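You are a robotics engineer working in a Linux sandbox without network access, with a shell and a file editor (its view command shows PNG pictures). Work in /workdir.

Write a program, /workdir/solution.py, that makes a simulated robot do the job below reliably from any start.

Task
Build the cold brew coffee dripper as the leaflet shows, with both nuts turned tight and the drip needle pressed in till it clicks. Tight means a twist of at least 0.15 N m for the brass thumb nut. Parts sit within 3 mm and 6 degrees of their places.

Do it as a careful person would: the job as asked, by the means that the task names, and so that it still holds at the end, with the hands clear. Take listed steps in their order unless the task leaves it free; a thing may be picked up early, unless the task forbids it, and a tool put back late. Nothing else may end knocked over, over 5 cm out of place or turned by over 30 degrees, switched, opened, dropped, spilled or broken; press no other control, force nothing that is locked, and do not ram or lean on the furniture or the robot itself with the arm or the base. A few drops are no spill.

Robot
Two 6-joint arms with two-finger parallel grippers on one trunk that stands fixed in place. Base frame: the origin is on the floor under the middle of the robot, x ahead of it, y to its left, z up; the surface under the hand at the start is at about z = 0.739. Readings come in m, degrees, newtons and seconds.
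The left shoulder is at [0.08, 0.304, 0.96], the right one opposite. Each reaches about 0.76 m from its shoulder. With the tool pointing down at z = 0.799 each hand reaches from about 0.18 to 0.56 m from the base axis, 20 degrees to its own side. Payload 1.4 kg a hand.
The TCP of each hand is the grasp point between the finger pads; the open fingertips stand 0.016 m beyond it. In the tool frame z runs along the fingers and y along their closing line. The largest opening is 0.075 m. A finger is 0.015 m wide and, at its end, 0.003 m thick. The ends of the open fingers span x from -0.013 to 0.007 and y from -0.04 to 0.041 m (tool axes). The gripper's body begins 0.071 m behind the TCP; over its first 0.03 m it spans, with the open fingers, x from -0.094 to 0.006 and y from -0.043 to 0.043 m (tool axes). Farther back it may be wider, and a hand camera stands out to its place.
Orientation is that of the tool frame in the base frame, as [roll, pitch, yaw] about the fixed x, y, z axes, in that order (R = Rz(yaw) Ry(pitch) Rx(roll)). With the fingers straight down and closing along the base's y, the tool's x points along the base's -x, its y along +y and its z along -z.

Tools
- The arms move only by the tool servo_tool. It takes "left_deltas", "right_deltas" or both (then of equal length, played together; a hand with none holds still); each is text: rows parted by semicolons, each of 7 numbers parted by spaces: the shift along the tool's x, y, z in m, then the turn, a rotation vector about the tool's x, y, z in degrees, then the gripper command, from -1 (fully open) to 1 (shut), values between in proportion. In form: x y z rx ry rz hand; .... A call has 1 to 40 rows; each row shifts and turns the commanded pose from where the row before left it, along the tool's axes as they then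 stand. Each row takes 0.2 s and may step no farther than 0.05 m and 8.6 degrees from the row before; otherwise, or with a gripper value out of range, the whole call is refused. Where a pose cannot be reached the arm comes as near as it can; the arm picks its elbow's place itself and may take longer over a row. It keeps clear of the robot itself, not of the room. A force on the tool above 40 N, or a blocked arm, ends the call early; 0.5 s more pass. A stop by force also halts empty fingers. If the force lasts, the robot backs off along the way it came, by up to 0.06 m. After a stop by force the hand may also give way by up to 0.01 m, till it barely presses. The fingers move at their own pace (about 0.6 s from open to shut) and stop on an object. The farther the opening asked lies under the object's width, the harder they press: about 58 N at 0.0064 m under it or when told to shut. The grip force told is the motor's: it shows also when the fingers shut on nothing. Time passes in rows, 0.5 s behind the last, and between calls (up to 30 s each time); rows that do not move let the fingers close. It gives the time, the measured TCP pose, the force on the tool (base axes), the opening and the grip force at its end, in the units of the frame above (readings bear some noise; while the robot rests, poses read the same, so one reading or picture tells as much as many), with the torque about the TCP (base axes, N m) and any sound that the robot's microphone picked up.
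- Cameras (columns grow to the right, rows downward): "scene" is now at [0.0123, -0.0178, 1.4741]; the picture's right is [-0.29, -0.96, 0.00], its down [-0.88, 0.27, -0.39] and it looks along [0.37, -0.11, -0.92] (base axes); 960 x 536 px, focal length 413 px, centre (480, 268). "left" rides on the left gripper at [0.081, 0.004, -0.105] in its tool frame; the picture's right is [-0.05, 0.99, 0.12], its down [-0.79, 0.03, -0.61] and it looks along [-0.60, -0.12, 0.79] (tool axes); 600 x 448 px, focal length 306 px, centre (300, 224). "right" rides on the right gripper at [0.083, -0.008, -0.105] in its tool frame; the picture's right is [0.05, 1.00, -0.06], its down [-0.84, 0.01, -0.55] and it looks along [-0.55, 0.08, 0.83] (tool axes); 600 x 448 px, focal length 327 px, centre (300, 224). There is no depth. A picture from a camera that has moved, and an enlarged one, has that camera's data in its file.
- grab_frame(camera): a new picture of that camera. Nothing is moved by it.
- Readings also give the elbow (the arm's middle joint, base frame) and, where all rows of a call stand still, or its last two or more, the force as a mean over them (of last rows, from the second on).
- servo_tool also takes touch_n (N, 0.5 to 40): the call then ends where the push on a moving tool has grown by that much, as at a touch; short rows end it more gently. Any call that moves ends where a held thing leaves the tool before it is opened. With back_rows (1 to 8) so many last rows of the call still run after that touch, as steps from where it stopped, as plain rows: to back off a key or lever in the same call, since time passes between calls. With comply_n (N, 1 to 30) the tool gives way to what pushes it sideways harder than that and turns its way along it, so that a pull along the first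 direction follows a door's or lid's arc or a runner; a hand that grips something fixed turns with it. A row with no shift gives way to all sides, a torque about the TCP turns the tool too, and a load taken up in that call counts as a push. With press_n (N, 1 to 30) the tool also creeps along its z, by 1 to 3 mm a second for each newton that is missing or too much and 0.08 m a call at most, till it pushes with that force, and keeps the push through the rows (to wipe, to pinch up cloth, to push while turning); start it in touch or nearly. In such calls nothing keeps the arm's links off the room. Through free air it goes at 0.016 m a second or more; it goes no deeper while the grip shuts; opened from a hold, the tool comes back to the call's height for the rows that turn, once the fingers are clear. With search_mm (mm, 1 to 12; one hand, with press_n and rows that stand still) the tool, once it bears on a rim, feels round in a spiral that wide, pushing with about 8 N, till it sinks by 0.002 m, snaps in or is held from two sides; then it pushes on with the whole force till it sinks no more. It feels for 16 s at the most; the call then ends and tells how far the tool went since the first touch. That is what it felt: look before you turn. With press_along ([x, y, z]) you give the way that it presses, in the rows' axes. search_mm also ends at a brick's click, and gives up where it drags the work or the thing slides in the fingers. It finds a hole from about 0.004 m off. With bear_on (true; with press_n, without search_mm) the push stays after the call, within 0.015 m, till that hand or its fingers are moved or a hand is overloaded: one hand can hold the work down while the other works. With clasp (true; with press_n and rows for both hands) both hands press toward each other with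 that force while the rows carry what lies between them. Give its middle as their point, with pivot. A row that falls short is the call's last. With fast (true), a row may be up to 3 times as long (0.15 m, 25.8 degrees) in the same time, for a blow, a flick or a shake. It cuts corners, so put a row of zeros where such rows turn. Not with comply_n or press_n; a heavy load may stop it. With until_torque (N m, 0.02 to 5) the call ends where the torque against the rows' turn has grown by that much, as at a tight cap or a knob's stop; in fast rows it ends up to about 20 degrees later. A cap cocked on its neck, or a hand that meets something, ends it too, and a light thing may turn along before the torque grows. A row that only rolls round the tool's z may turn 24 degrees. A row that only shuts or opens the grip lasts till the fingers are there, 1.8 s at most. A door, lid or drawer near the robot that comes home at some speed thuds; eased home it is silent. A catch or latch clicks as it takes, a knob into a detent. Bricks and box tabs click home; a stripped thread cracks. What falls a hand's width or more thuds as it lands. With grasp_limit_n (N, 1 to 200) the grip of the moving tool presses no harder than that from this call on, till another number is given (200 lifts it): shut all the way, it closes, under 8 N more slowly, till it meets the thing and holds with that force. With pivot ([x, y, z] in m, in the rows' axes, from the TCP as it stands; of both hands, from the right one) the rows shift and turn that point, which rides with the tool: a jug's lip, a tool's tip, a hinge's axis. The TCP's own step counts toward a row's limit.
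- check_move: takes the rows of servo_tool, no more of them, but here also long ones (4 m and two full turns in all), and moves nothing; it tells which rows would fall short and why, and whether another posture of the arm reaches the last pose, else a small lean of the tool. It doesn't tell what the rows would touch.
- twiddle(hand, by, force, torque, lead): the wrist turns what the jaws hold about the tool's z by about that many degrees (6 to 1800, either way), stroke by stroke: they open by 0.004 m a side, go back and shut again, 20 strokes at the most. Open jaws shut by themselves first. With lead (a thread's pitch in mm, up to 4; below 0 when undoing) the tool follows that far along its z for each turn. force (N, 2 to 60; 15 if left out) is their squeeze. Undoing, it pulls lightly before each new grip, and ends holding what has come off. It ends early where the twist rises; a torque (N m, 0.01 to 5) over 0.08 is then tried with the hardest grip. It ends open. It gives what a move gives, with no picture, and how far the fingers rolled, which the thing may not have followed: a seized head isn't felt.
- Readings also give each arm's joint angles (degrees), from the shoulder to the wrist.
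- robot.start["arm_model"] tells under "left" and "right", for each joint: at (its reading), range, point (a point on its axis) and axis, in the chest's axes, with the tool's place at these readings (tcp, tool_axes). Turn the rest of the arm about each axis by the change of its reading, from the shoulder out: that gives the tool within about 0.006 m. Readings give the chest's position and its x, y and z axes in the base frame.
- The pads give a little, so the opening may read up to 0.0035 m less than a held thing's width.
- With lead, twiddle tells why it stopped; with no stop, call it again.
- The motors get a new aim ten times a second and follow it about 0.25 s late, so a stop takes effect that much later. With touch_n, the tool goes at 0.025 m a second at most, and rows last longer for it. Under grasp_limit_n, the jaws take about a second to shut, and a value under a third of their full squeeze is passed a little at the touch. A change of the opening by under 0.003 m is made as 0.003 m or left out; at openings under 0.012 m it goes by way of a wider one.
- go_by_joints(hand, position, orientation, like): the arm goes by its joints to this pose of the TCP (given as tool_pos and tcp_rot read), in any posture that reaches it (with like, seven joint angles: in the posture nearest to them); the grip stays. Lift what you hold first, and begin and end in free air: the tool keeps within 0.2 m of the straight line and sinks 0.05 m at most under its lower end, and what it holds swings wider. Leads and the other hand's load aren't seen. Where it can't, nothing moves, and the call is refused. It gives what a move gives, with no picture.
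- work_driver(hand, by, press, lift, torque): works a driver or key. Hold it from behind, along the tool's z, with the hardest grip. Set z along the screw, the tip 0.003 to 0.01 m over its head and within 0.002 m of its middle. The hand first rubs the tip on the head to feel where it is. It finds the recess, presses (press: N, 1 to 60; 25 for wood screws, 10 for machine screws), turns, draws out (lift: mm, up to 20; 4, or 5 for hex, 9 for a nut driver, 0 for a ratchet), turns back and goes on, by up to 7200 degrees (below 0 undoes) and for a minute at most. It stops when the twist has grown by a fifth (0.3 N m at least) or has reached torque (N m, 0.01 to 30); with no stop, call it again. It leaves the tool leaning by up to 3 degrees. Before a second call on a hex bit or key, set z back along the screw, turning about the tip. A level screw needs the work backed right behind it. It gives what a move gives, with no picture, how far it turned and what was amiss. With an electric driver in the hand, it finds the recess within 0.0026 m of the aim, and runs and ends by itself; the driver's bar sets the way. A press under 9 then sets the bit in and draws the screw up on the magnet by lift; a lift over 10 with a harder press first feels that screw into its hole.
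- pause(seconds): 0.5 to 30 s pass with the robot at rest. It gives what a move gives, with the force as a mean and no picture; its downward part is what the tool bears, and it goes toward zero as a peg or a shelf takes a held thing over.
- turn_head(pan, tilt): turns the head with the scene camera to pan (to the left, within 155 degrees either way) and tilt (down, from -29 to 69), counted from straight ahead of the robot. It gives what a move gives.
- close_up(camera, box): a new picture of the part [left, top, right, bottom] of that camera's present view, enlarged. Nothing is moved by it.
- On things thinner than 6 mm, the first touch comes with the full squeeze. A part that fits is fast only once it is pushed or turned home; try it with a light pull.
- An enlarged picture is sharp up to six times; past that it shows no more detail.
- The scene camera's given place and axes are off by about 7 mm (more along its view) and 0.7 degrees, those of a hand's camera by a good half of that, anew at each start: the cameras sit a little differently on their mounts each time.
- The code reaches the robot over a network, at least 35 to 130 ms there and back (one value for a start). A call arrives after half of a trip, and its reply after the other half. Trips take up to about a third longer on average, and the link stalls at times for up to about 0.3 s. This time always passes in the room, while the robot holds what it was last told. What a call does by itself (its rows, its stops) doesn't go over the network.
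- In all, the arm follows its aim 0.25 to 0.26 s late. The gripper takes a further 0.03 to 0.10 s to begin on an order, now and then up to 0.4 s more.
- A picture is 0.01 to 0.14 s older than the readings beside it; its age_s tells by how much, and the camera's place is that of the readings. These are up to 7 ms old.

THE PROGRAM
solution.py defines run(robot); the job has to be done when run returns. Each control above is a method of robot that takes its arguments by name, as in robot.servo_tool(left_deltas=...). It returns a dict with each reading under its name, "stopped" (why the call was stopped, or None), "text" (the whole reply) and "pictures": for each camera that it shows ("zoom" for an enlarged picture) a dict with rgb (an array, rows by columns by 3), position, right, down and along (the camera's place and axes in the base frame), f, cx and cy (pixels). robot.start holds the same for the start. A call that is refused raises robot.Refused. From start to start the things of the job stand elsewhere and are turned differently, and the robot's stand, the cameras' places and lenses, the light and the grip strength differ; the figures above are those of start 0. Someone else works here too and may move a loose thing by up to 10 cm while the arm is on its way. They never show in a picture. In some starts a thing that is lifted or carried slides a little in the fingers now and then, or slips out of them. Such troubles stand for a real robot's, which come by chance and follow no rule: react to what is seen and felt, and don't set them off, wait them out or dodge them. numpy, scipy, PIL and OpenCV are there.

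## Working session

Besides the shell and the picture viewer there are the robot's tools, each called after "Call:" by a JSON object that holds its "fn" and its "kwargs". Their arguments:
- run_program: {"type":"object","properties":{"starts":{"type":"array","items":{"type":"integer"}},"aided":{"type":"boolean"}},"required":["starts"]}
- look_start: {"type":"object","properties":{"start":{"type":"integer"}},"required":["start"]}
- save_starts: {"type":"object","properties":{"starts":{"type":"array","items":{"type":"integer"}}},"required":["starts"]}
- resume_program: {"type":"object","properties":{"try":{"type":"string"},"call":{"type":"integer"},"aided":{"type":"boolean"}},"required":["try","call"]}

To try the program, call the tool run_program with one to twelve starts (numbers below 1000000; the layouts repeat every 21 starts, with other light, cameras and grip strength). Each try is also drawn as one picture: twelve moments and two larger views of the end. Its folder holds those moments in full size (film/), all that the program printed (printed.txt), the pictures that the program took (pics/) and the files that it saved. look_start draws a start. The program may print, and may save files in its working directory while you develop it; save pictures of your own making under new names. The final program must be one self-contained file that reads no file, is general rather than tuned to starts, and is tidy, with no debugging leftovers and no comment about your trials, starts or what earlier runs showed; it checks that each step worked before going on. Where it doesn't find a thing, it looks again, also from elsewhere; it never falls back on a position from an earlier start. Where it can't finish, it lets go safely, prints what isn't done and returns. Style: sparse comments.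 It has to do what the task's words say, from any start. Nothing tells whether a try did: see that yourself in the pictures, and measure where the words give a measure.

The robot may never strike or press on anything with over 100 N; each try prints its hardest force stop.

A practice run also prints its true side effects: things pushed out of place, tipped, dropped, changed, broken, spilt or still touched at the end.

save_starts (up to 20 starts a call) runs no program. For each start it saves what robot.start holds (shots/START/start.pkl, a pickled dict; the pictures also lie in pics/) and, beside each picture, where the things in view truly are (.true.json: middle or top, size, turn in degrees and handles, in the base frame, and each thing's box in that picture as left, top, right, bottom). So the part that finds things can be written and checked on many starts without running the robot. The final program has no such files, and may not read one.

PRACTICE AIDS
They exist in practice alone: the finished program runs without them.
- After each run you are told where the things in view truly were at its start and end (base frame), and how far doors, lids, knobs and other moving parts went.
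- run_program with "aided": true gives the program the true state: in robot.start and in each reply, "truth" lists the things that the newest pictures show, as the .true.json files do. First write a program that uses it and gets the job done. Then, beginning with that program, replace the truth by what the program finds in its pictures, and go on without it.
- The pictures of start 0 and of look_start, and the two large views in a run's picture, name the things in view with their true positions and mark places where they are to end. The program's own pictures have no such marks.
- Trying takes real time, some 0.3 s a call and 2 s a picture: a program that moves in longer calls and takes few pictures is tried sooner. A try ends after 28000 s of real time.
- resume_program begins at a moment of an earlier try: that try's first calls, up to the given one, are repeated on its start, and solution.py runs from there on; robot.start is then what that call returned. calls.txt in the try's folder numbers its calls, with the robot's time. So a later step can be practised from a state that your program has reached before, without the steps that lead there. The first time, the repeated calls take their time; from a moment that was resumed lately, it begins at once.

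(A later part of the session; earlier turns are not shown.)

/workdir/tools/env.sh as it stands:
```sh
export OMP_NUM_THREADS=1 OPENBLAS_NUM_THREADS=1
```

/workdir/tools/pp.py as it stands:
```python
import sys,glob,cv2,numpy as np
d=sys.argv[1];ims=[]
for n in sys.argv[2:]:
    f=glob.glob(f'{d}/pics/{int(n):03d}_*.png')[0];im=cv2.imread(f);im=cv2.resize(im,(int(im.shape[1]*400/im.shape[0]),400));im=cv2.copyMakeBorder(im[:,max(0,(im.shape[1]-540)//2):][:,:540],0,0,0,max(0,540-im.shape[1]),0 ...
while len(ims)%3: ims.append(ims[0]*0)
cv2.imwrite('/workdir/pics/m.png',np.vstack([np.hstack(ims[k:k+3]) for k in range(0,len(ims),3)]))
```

View /workdir/pics/m.png

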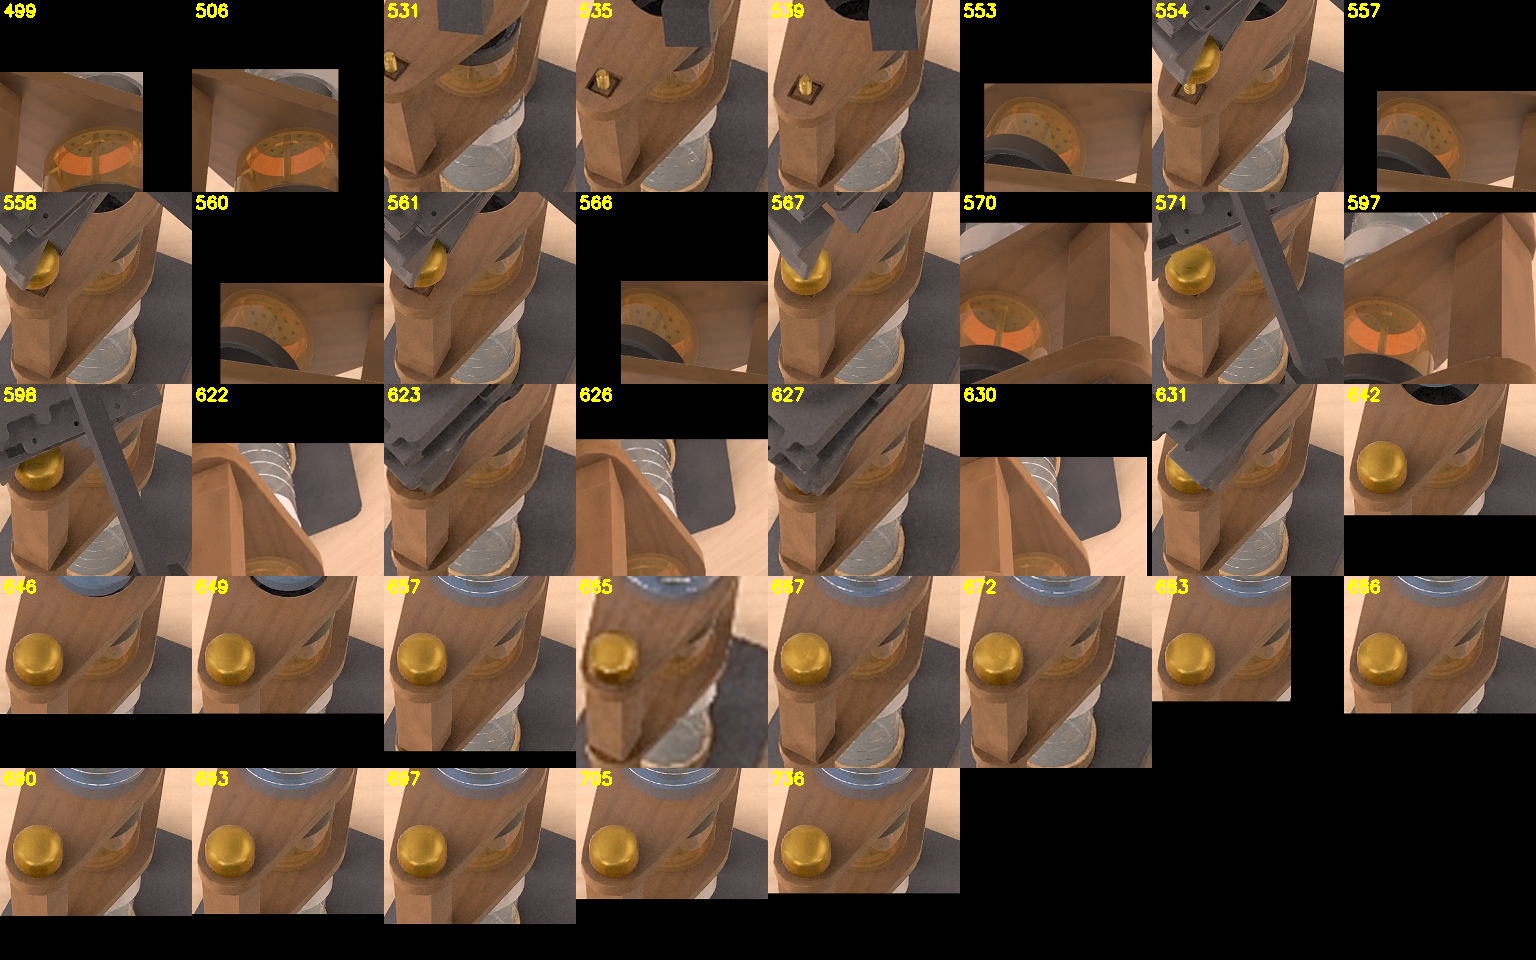

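View /workdir/runs/060_start580/film.png

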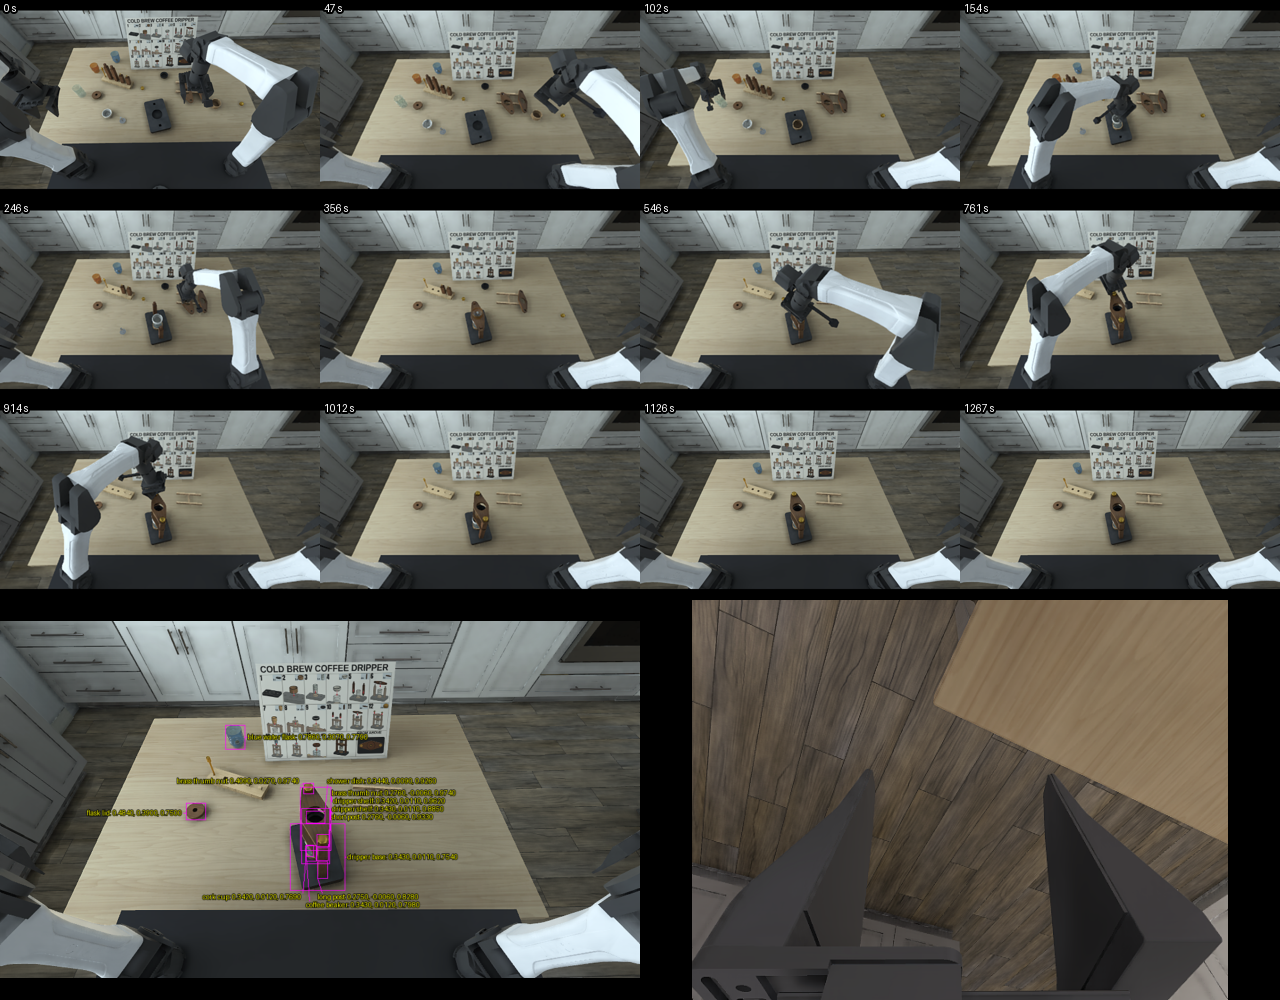

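```bash
cd /workdir && . tools/env.sh && python tools/pp.py runs/060_start580 534 551 563 577 587 588 601 610 622; grep -h "STOP.*left the tool" runs/05[259]_*/say.txt -B1 | grep -A1 stroke | cut -c1-120 | head -30
```

```text
411/591/785   stroke 6.31 [0.05 -0.02 0.09] 22.4 11.2 [1.55 -0.82 0.51]
413/596/793 STOP stopped in row 2 (right hand): the held thing left the tool; the commanded pose is now the measured one
--
491/818/1359   stroke 0.157 [0.09 -0.03 0.16] 22.7 11 [4.7 -1.15 2.36]
493/826/1378 STOP stopped in row 8 (right hand): the held thing left the tool; the commanded pose is now the measured on
--
553/901/1819   stroke 0.212 [0.04 -0.07 0.15] 23 12.5 [2.78 -0.84 2.94]
555/909/1844 STOP stopped in row 8 (right hand): the held thing left the tool; the commanded pose is now the measured on
```

View /workdir/pics/m.png

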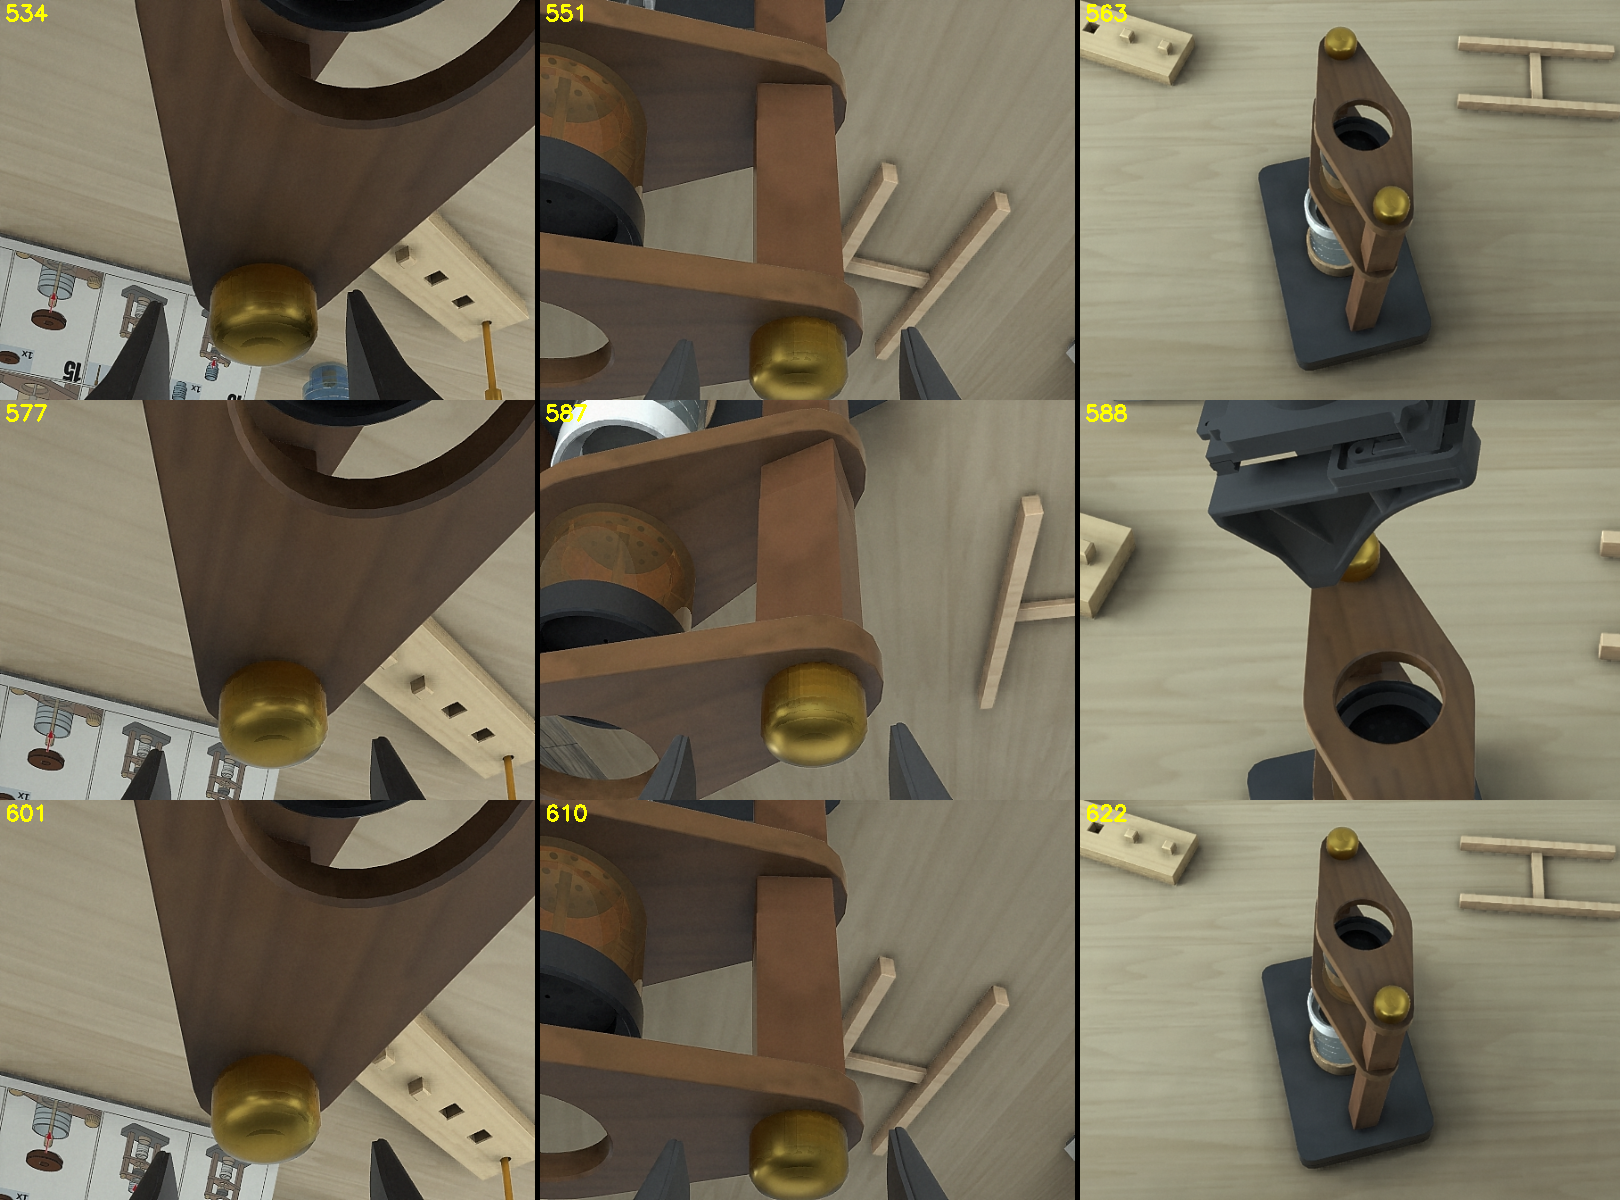

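```bash
cd /workdir && wc -l src/*.py && cat src/k_build.py
```

```text
   111 src/a_geom.py
    72 src/b_kin.py
    77 src/c_body.py
   284 src/c_shapes.py
   220 src/d_fit.py
    82 src/dev.py
   365 src/e_world.py
   363 src/f_find.py
   210 src/g_plan.py
   156 src/h_arm.py
   157 src/i_sight.py
   274 src/j_choose.py
   549 src/k_build.py
  2920 total
from j_choose import *


# ---------------------------------------------------------------- building

NUDGED, MOVED, ASKEW, TUMBLED = spread(1.5, 0, 0, 1), spread(6, 0, 0, 4), spread(8, 9, 4, 4), spread(5, 3, 12, 12)
SWAYED, TIPPED, SPRING_BACK = np.array([1.2, 1.2, 2.5]) * DEG, np.array([4, 3, 2.5]) * DEG, 0.5 * DEG
# How far a part may sit off in the fingers: across the pads, along the closing line and along its own axis.
PINCHED = np.array([1.2 * MM, 0.4 * MM, 1.2 * MM, 0.01, 0.02, 0.01])
SLID = np.array([3 * MM, 0.3 * MM, 3 * MM, 0.02, 0.07, 0.02])


class NutTurner:
    """Runs a nut down its stud stroke by stroke, tightens it and sets the tower straight again."""

    def __init__(self, job, nut):
        self.job, self.nut, self.size = job, nut, MM * job.world.scale
        self.width = GRIPS['nut'][0] * self.size
        self.opening, self.felt = self.width + 0.018, True
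        holds = [hold for hold in styles('nut', job.world.scale)[0][1::2] if hold[2, 2] < -0.3]
        ways = [(arm, hold, self.swing(arm, hold)) for arm in job.arms for hold in holds]
        self.arm, self.hold, angles = max(ways, key=lambda way: len(way[2]) * way[1][2, 2] ** 2)
        if len(angles) < 8:
            raise Setback('no hand can turn the nut')
        self.first, self.last = angles[-1], angles[1]
        note('screw', self.arm.name, 'lean', np.arccos(-self.hold[2, 2]) / DEG, 'sweep', (self.first - self.last) / DEG)  # DEV

    def swing(self, arm, hold):
        """The widest stretch of turns about the upright through which the arm can hold the nut in this way."""
        bottom = self.job.seat[:3, 3] - UP * NUT_TRAVEL * self.size
        angles = bearing(arm.name, bottom) + np.arange(-120, 121, 4) * DEG
        room, free = Room(self.job.world, arm, [self.nut], alone=True), True
        for rise in (0, 20 * MM):
            q = arm.posture(frame(bottom + UP * rise) @ frame(R=rz(angles)) @ hold)
            free &= (arm.leeway(q) > 2.5 * DEG) & (room.clearance(q, self.opening) > 1 * MM + rise / 4)
        return max(np.split(angles, np.flatnonzero(~free)), key=len)[1:]

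    @property
    def height(self):
        """Of the nut over the shelf, in mm."""
        return self.job.offset(self.nut)[2] + NUT_TRAVEL

    def at(self, angle):
        lower = self.height - np.clip(self.height - 2.5, 0, NUT_TRAVEL)
        return frame(self.nut.position - UP * lower * self.size) @ frame(R=rz(angle)) @ self.hold

    @property
    def angle(self):
        middle = (self.first + self.last) / 2
        return middle + wrap(yaw_of(self.arm.tool(self.arm.aim) @ inv(self.hold)) - middle)

    def arc(self, end, pace):
        rows = np.arange(2 + int(abs((end - self.angle) / pace / self.hold[2, 2])))
        speed = np.minimum(np.minimum(rows, rows[::-1]) + 0.6, 2)
        return self.at(self.angle + (end - self.angle) * np.cumsum(speed) / speed.sum())

    def sweep(self, opening, pace, **options):
        """Turns the nut while bearing down on it with a newton, as the post would come up with it otherwise."""
        q = self.arm.posture(self.arc(self.last, pace))
        self.arm.follow(q + self.arm.wind_up(q, self.nut.position), opening, fast=True, **options)

    def reach_back(self):
        """Returns with the open fingers lifted, so that they don't drag on the shelf."""
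        poses = self.arc(self.first, 18 * DEG)
        self.arm.follow(self.arm.posture(np.r_[raised(poses, 6 * MM), poses[-1:]]), self.opening, fast=True)

    def turn(self, angle, shift=0):
        T = self.arm.tool(self.arm.aim)
        axis = (T @ inv(self.hold))[:3, 3]
        self.arm.line(shifted(swung(T, rz(angle), axis), shift), step=0.004)

    def look(self):
        self.nut.loosen(spread(0.2, 0.5, 0, 0))
        self.job.inspect(self.arm, self.nut, spread(0.7, 2, 0, 0))
        import dev; dev.truth(self.job)  # DEV
        if self.job.tower.leans:
            raise Setback('the dripper leans')

    def check_grip(self):
        self.felt = self.arm.gap > self.width - 3 * MM and self.arm.squeeze >= 1
        if not self.felt:
            raise Setback("the nut isn't between the fingers")

    def run_down(self):
        """Strokes till the twist rises; the last ones are slow and light, to spare the thread."""
        turns = (self.first - self.last) / (2 * np.pi)
        for _ in range(int((max(self.height, 0) / PITCH + 3) / turns)):
            before = self.height
            try:
                if before > 1.7:
                    self.sweep(self.width - 2.2 * MM, 17 * DEG, until_torque=0.16)
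                else:
                    self.sweep(0, 9 * DEG, until_torque=0.12, grasp_limit_n=12)
            except Stopped:
                return
            note('  stroke', before, self.arm.torque, self.arm.gap / MM, self.arm.squeeze, (apply(self.arm.pose(), TIPS) - apply(self.at(self.last), TIPS)) / MM)  # DEV
            self.check_grip()
            self.nut.local = raised(self.nut.local, -min(PITCH * turns, before) * MM)
            self.reach_back()
            if before > 2.5 >= self.height:
                self.job.call('pause', seconds=0.5)
                self.look()
        raise Setback('the nut turns without getting tight')

    def tighten(self):
        self.arm.jaws(0, 40)
        self.check_grip()
        for k in range(20):
            self.turn(-1.2 * DEG)
            note('  tighten', self.arm.twisting, self.arm.torque, yaw_of(self.arm.read) / DEG)  # DEV
            if not (k - 9) * 0.025 < self.arm.twisting < TIGHT:
                break
        return self.arm.twisting >= TIGHT

    def misfit(self):
        """The turn about the nut and the shift that would set the upper shelf squarely over the base."""
        job, shelf = self.job, self.job.tower.top_shelf
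        job.tower.loosen(SWAYED * (0.4, 0.4, 1))
        shelf.loosen(RATTLED)
        job.look_at_dripper(self.arm)
        turn = wrap(yaw_of(job.base.pose()) - yaw_of(shelf.pose()), np.pi) + SPRING_BACK
        along = job.base.pose()[:3, 0] * job.step.x * self.size
        shift = (job.base.position + along - shelf.position - rz(-turn) @ along) * (1, 1, 0)
        import dev; note('  misfit', turn / DEG, shift / MM)  # DEV
        return turn, shift

    def straighten(self):
        for _ in range(3):
            self.arm.ease()
            turn, shift = self.misfit()
            if abs(turn) < 0.8 * DEG and norm(shift) < 2 * MM:
                return
            self.turn(turn, shift * (norm(shift) > 2 * MM))
            note('  back', self.arm.twisting, self.arm.torque)  # DEV

    def run(self):
        job, arm = self.job, self.arm
        job.park(*set(job.arms) - {arm})
        job.go(arm, arm.posture(raised(self.at(self.first), 0.016)), self.opening)
        try:
            for _ in range(4):
                self.look()
                arm.settle(self.at(self.first), 1.5 * MM)
                self.run_down()
                if self.tighten():
                    break
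                arm.ease(self.opening)
                self.reach_back()
            else:
                raise Setback("the nut doesn't get tight")
            self.straighten()
        finally:
            arm.ease(self.opening)
            arm.line(raised(arm.tool(arm.aim), 0.018))
            job.confirm(arm, self.nut, self.felt)
        self.misfit()  # DEV
        if self.height > 3:
            raise Setback('the nut has jammed over the shelf')


class Builder(Planner):
    @property
    def clicked(self):
        return 'click' in self.heard or 'snap' in self.heard

    def give_up(self, thing, why):
        if thing not in self.built:
            thing.misses.append(thing.pose())
            thing.lose()
        raise Astray(why)

    def tell_ends_apart(self, pictures, thing):
        """From afar, a fallen part looks much the same end for end, and a nut whichever way up it is."""
        def rate(swing, bonus=0.0):
            pose = swung(T, swing, centre)
            sigma = MOVED * (1, 1, 0, 0, 0, 0) if pose[2, 2] > 0.99 else TUMBLED if thing.kind == 'nut' else ASKEW / 2
            thing.lay(pose, sigma)
            fit = self.world.fit(pictures, [thing])
            return np.prod(fit.support()) / (fit.support()[1] + 30) + bonus, thing.pose(self.world.outcome(fit)), sigma / 3

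        T, centre = thing.pose(), apply(thing.place(), UP * thing.shape.skin[:, 2].mean())
        if thing.kind == 'nut':
            swings = [rz(a) @ ry(tilt * DEG) @ T[:3, :3].T for tilt, count in ((0, 1), (90, 10), (135, 8), (180, 1))
                      for a in np.arange(count) * 2 * np.pi / count]
        else:
            swings = [rot(np.pi * unit(axis)) for axis in (UP, UP - T[2, 2] * T[:3, 2])]
        thing.lay(*max([rate(np.eye(3), 0.03 * (thing.kind == 'nut')), *map(rate, swings)], key=lambda row: row[0])[1:])

    def look_at_part(self, arm, thing, planned):
        """Finds exactly where the part is, which has to be near the pose that was planned for."""
        free = spread(1, 1, 1, thing.kind in SYMMETRY or thing.fallen) > 0
        thing.loosen(NUDGED / 3 * free)
        pictures = self.pictures(arm, thing.corners)
        if thing.fallen or thing.kind == 'nut' and thing.astray and not thing.parent:
            self.tell_ends_apart(pictures, thing)
        if not self.sight(pictures, [thing], {thing: MOVED * free}, {thing: ASKEW * free}):
            self.give_up(thing, f'the {thing.kind} is no longer where it was')
        if np.max(np.divide(gap_between(planned, thing.pose()), (0.012, 6 * DEG))) > 1:
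            raise Astray(f'the {thing.kind} has been moved')

    def take_hold(self, thing, grasp):
        """Closes the fingers on the part, and returns the tool's pose in the part's frame."""
        arm, planned = grasp.arm, thing.pose()
        hold, clear = inv(planned) @ grasp.tool, inv(planned) @ grasp.clear
        self.park(*set(self.arms) - {arm})
        self.go(arm, arm.posture(grasp.clear), grasp.opening)
        self.look_at_part(arm, thing, planned)
        arm.line(thing.pose() @ clear)
        with arm.way_back():
            if arm.posture(grasp.tool)[2] < STRETCHED:
                arm.line(thing.pose() @ blend(clear, hold, 0.5))
                self.look_at_part(arm, thing, planned)
            arm.settle(thing.pose() @ hold, 1.4 * MM, 0.007 * unit((grasp.clear - grasp.tool)[:3, 3]))
            gap = arm.jaws(0)
            miss = (inv(thing.pose() @ hold) @ arm.pose())[:3, 3]
            note(' gap', gap / MM, grasp.width / MM, miss / MM)  # DEV
            widest = 2 * thing.shape.high[1] * self.world.scale if thing.fallen else grasp.width
            if not max(EMPTY, grasp.width - 5 * MM) < gap < widest + 3 * MM:
                arm.jaws(grasp.opening)
                self.give_up(thing, f'the fingers missed the {thing.kind}')
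        return squared(hold @ frame(miss * (1, 0, 1)))

    def drag(self, thing, arm, tool, way):
        planned = thing.pose()
        self.park(*set(self.arms) - {arm})
        self.go(arm, arm.posture(raised(tool, 0.03)), 0)
        self.look_at_part(arm, thing, planned)
        tool = thing.pose() @ inv(planned) @ tool
        try:
            arm.line(raised(tool, 0.02), tool, shifted(tool, way), step=0.004)
        finally:
            arm.line(raised(arm.tool(arm.aim), 0.04))
            thing.lose()
        self.search()

    def let_go(self, grasp):
        grasp.arm.ease(grasp.opening)
        grasp.arm.line(shifted(grasp.arm.tool(grasp.arm.aim), (grasp.clear - grasp.tool)[:3, 3]))

    def draw_out(self, arm, rack, rise):
        """A part that binds takes the light rack along, so it is set square to the rack first and rocked if need be."""
        thing, flat, top = arm.load, rack.pose(), rack.corners[:, 2].max()
        foot, askew = thing.position, wrap(yaw_of(flat) - yaw_of(thing.pose()), np.pi / 2) * (thing.kind in SYMMETRY)
        starts = np.array([swung(arm.tool(arm.aim), rz(share * askew), foot) for share in (0.7, 0.5, 0.3, 0)])
        q = arm.posture(starts[:-1])
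        start = starts[np.argmax([*(np.minimum(arm.leeway(q), Room(self.world, arm).clearance(q, arm.gap)) > 0), True])]
        note('  squaring', arm.leeway(q) / DEG, Room(self.world, arm).clearance(q, arm.gap) / MM)  # DEV
        import dev  # DEV
        for rock in np.arange(4) * 1.5 * DEG:
            way = [raised(swung(start, rot(rock * heading(2 * k)), foot), rise * k / 8) for k in range(6 * bool(rock))]
            arm.line(start, *way, raised(start, rise), step=0.005)
            rack.loosen(spread(3, 6, 4, 2))
            fit = self.world.fit(self.pictures(arm, rack.corners), [rack])
            lift = apply(rack.place(self.world.outcome(fit)), rack.shape.corners)[:, 2].max() - top
            dev.sighted(self, [p for p, _ in fit.views], [rack], [(0,)], fit); note('  rack lifted', lift / MM, askew / DEG, self.world.outcome(fit)[rack.own] / spread(1, 1, 1, 1))  # DEV
            rack.lay(flat, NUDGED)
            if lift < 7 * MM or fit.support()[0] < 0.5:
                return

    def pick(self, thing, grasp):
        arm, hold, rack = grasp.arm, self.take_hold(thing, grasp), self.world.one('rack')
        thing.put(arm, inv(hold), PINCHED, frame(apply(hold, (0, 0, 0.012)), np.c_[np.cross(hold[:3, 1], UP), hold[:3, 1], UP]))
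        arm.load, arm.held_width = thing, max(grasp.width, arm.gap + MM)
        if not (rack.lost or thing.fallen) and rack.is_under(thing.middle):
            self.draw_out(arm, rack, grasp.rise)
        else:
            arm.line(raised(arm.tool(arm.aim), grasp.rise), step=0.008)

    def set_upright(self, thing, grasp):
        hold = self.take_hold(thing, grasp)
        try:
            grasp.arm.line(thing.nominal() @ hold, step=0.002)
            self.tower.straighten()
        finally:
            self.let_go(grasp)
        self.look_at_dripper(grasp.arm)

    def holding(self, grasp, T):
        """The tool pose, near the planned one, that has the held part at T or turned to an equal pose."""
        thing = grasp.arm.load
        in_hand = inv(grasp.arm.pose()) @ thing.pose()
        yaw = yaw_of(inv(T) @ grasp.tool @ in_hand)
        if thing.kind in SYMMETRY:
            yaw -= wrap(yaw, SYMMETRY[thing.kind])
        return T @ frame(R=rz(yaw)) @ inv(in_hand)

    def look_at_tower(self, pictures):
        others = [t for t in self.built if t.kind not in (*GLASS, 'filter', 'nut') and t not in self.mates]
        others = sorted(others, key=lambda t: -t.corners[:, 2].max() - 0.03 * (t.kind == 'shelf'))[:4]
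        things = list(dict.fromkeys(self.mates + others + [self.base]))
        doubts = [dict.fromkeys(things, k * RATTLED) | {self.base: shift, self.tower: sway}
                  for k, shift, sway in ((1, NUDGED, SWAYED / 4), (2, MOVED, SWAYED), (3, NUDGED, TIPPED))]
        self.tower.loosen(SWAYED / 12)
        for part, step in zip(self.built, STEPS):
            for mate in self.mates_of(step):
                self.tower.knit(part, mate, step)
        return self.sight(pictures, things, *doubts)

    def look_at_dripper(self, *arms):
        corners = np.vstack([t.corners for t in [self.base] + self.built])
        self.look_at_tower([self.close_up(camera, corners) for camera in [arm.name for arm in arms] + ['scene']])
        import dev; dev.truth(self); note('  sway', *[self.world.belief.x[t.own] / spread(1, 1, 1, 1) for t in self.tower.parts if t.kind == 'shelf'])  # DEV

    def look_at_load(self, pictures, thing):
        behind_glass = thing.kind == 'needle' and norm(self.offset(thing)) < self.step.entry
        slid = SLID * np.repeat((1, 0.15 if thing.kind == 'nut' else 1), 3)
        if not self.sight(pictures, [thing], {thing: slid}, {thing: 3 * slid}, least=0.45, toll=0.12 if behind_glass else 0.03):
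            raise Setback(f"the {thing.kind} isn't seen in the fingers")

    def look_at_work(self, arm):
        thing, entry = arm.load, raised(self.seat, self.step.snug * MM)
        pictures = self.pictures(arm, np.vstack([thing.corners, apply(entry, 1.2 * thing.shape.corners * (1, 1, -0.2)),
                                                 apply(entry, SHAPES['lid'].corners * (1.6, 1.6, -1.6))]))
        if not self.look_at_tower(pictures):
            raise Astray("the dripper isn't where it was")
        if self.tower.leans:
            raise Setback('the dripper leans')
        self.look_at_load(pictures, thing)

    def inspect(self, arm, thing, *doubts):
        """Whether a part that has been let go is seen about where it belongs."""
        self.base.loosen(NUDGED / 5)
        pictures = self.pictures(arm, np.vstack([t.corners for t in [thing] + self.mates]))
        self.look_at_tower(pictures)
        seen = self.sight(pictures, [thing], *[{thing: doubt} for doubt in doubts], least=0.45)
        note('  seated', seen, self.offset(thing), tilt_of(thing.pose()) / DEG)  # DEV
        return seen

    def sits(self, thing):
        if thing.kind == 'needle':
            return self.clicked
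        foot = apply(thing.place(), thing.shape.corners * (1, 1, 0))
        return norm(self.offset(thing)[:2]) < 5 and foot[:, 2].max() - self.seat[2, 3] < 4.5 * MM

    def has_caught(self, arm):
        """Whether the held nut has caught its thread, in which case a short pull lifts the post and the shelf."""
        nut, post, shelf, start = arm.load, self.mates[0], self.tower.top_shelf, arm.tool(arm.aim)
        arm.line(raised(start, (11 - self.offset(nut)[2]) * MM), step=0.003)
        pictures = self.pictures(arm, np.vstack([nut.corners, post.corners]))
        lifted = {post: spread(1, 6, 1, 1), shelf: spread(1, 3, 2.5, 1), self.tower: SWAYED}
        seen = self.sight(pictures, [post, shelf, self.base], {self.tower: SWAYED}, lifted)
        rise = apply(shelf.pose() @ inv(shelf.nominal()), nut.position)[2] - nut.position[2]
        caught = not seen or rise > 0.4 * self.offset(nut)[2] * MM
        note('  pressed: caught?', caught, seen, rise / MM, self.offset(nut))  # DEV
        if caught:
            arm.line(start, step=0.003)
            self.tower.straighten()
        return caught

    def aim_off(self, arm, attempt):
        """Where to try beside the seat; for a nut mostly along the hand camera's view, in which it is least sure."""
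        around = 1.3 * MM * (attempt > 1) * heading(2.4 * (attempt + self.setbacks))
        depth = unit((arm.load.position - (arm.pose() @ arm.mount)[:3, 3]) * (1, 1, 0))
        return around / 2 + 1.7 * MM * (attempt // 2) * (-1) ** attempt * depth if arm.load.kind == 'nut' else around

    def insert(self, grasp):
        """Lines the held part up over its seat and lowers it till it is home."""
        arm, thing, step, size = grasp.arm, grasp.arm.load, self.step, MM * self.world.scale
        offset = partial(self.offset, thing)

        def over(height, aside=0):
            return shifted(self.holding(grasp, raised(self.seat, height * size)), aside)

        def line_up(aside):
            for k in range(4):
                arm.stroke(over(step.snug + 4.5, aside))
                self.look_at_work(arm)
                note('  lined up', offset(), gap_between(over(0), arm.pose())[1] / DEG)  # DEV
                if max(norm(offset()[:2] - aside[:2] / MM), gap_between(over(0), arm.pose())[1] / (0.7 * DEG)) < 1 + k / 4:
                    return
                arm.learn()

        def lower(aside):
            for height in (*np.arange(step.snug - 3.5, 1, -7), *[-1.5] * (step.kind != 'needle')):
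                arm.line(over(height, aside), step=0.002)
                note('  down', height, offset(), arm.force)  # DEV
                on_thread = step.kind == 'nut' and offset()[2] < 0.5
                if on_thread or offset()[2] > height + 2.8 or norm(offset()[:2] - aside[:2] / MM) > 3.5:
                    break
            if step.kind == 'needle':
                self.look_at_work(arm)
            return offset()[2] < min(step.snug - 2, 8) and norm(offset()[:2]) < 5

        def home():
            return self.clicked if step.kind == 'needle' else offset()[2] < 2.5

        def push_home(stray):
            """Pushes ever harder till the needle clicks, or gently till another part is down."""
            for _ in range({'needle': 12, 'shelf': 1, 'nut': 0}.get(step.kind, 3)):
                if home() or norm(offset()[:2]) > stray or abs(arm.force[2]) > HARDEST_PUSH:
                    break
                arm.press(over(offset()[2] - 1), self.seat[:3, 3], 4)
                note('  pressed', offset(), arm.force, arm.trim / DEG)  # DEV
            return home()

        for attempt in range(6):
            self.look_at_work(arm)
            too_deep = Room(self.world, arm).gaps(arm.balls(arm.posture(over(2)))[:FINGER_BALLS]).min() < 0
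            if too_deep or np.max(np.divide(gap_between(over(0), grasp.tool), (0.015, 5 * DEG))) > 1:
                raise Setback(f'the {thing.kind} has shifted in the fingers')
            above = over(max(offset()[2], step.entry + 8))
            aside = self.aim_off(arm, attempt)
            arm.line(above)
            with arm.way_back():
                line_up(aside)
                self.heard = ''
                if lower(aside) and push_home(8 + attempt):
                    return
                arm.ease()
                if step.kind == 'nut' and self.has_caught(arm):
                    return
                arm.line(above, step=0.008)
        raise Setback(f"the {thing.kind} doesn't go into its place")

    def set_down(self, grasp):
        arm, thing = grasp.arm, grasp.arm.load
        with suppress(Setback):
            self.look_at_load(self.pictures(arm, thing.corners), thing)
        with arm.way_back():
            arm.line(*[self.holding(grasp, raised(grasp.part, height)) for height in (0.008, -0.001)], step=0.004)

    def leave(self, thing, T, home):
        """Has the part stand at T, turned about its own axis as it was held."""
        T = T @ frame(R=rz(yaw_of(inv(T) @ thing.pose())))
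        if home:
            local = inv(self.base.pose()) @ T
            thing.put(self.base, frame(local[:3, 3] / self.world.scale, local[:3, :3]), spread(0.4, 0.4, 0.2, 1))
        else:
            thing.lay(T if T[2, 2] < 0.5 else frame((*T[:2, 3], self.world.table), rz(yaw_of(T))), spread(2, 0, 0, 1))

    def deliver(self, grasp):
        arm, thing = grasp.arm, grasp.arm.load
        self.go(arm, arm.posture(raised(grasp.tool, grasp.rise)))
        (self.insert if grasp.home else self.set_down)(grasp)
        self.leave(thing, self.seat if grasp.home else grasp.part, grasp.home)
        arm.load = None
        self.let_go(grasp)
        if grasp.home:
            self.confirm(arm, thing)

    def confirm(self, arm, thing, felt=True):
        """A part that has gone home but doesn't show there counts as in its seat unless it is found elsewhere."""
        if self.inspect(arm, thing, spread(1.5, 2.5, 2, 2), spread(3, 7, 6, 4)):
            return
        local = thing.local
        self.park(*self.arms)
        thing.lose()
        if felt:
            Finder(self.world, self.mosaic()).review()
        else:
            self.search()
        if thing.lost:
            thing.put(self.base, local, 2 * RATTLED)

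    def advance(self):
        """Takes the next action of the present step."""
        things = [t for t in self.world.all(self.step.kind) if t not in self.built]
        there = [t for t in things if t.parent is self.base]
        loaded = [arm for arm in self.arms if arm.load]
        if self.base.lost or all(t.lost for t in things):
            raise Astray(f"the {'base' if self.base.lost else self.step.kind} isn't to be seen")
        if self.tower.leans:
            self.park(*self.arms)
            self.look_at_dripper()
        righting = self.tower.leans and self.plan_righting()
        if righting:
            self.set_upright(*righting)
        elif loaded:
            self.deliver(self.plan_leaving(loaded[0], 2.5 * self.setbacks))
        elif there and self.sits(there[0]):
            if self.step.kind == 'nut':
                NutTurner(self, there[0]).run()
            self.built.append(there[0])
        else:
            self.fetch(there or [t for t in things if not t.lost])

    def fetch(self, things):
        plan = self.plan({t: self.takings(t) for t in things}, self.stops(things[0]))
        plan = plan or self.plan_pinch(things[0]) or self.plan_shift(things[0]) or self.plan_room(things[0])
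        if plan:
            thing, taking, leaving = plan
            self.pick(thing, taking)
            return self.deliver(leaving)
        if np.isinf(costs_of(next(self.stops(things[0]))[0]).min()):
            self.tower.straighten()
            raise Astray(f'no hand can get at the place of the {self.step.kind}')
        if things[0].parent:
            raise Setback(f'no hand can get at the {self.step.kind}')
        plan = self.plan_drag(things[0])
        if not plan:
            self.give_up(things[0], f'the {self.step.kind} is out of reach')
        self.drag(things[0], *plan)

    def recover(self, setback):
        """Finds out how things stand after a setback."""
        self.call('pause', seconds=0.5)
        for arm in self.arms:
            arm.stay()
        for arm in self.arms:
            thing = arm.load
            if thing and arm.gap < EMPTY:
                arm.load = None
                if thing.kind == self.step.kind and not self.base.lost and norm(self.offset(thing)[:2]) < 12:
                    self.leave(thing, self.seat, True)
                    if self.inspect(arm, thing, spread(1.5, 2.5, 2, 2), spread(4, 12, 10, 4)):
                        continue
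                thing.lose()
        if isinstance(setback, Astray) or not any(arm.load for arm in self.arms):
            self.search()
        if isinstance(setback, Astray) and not self.base.lost:
            self.look_at_dripper()

    def do_step(self):
        step, setback, self.setbacks, self.heard = self.step, None, 0, ''
        import dev; dev.checkpoint(self)  # DEV
        for _ in range(16):
            try:
                if setback:
                    self.recover(setback)
                    setback = None
                self.advance()
            except Setback as error:
                note('SETBACK', repr(error)); dev.setback(self)  # DEV
                setback, self.setbacks = error, self.setbacks + 1
            if step in STEPS[:len(self.built)]:
                return
        raise setback or Setback(f"the {step.kind} doesn't get to its place")

    def stand_back(self):
        """Puts down whatever is held and takes both hands away from the work."""
        for arm in self.arms * 2:
            with suppress(Setback):
                if arm.load:
                    self.deliver(self.plan_leaving(arm, 100))
                self.park(arm)


def run(robot):
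    import dev; robot = dev.Rec(robot)  # DEV
    job = Builder(robot)
    try:
        job.survey()
        for _ in STEPS:
            job.do_step()
        print('The dripper is built.')
    except Setback as setback:
        print(f'Stopped, as {setback}. Not done:', ', '.join(step.kind for step in STEPS[len(job.built):]))
    job.stand_back()
    import dev; dev.final(job)  # DEV
```

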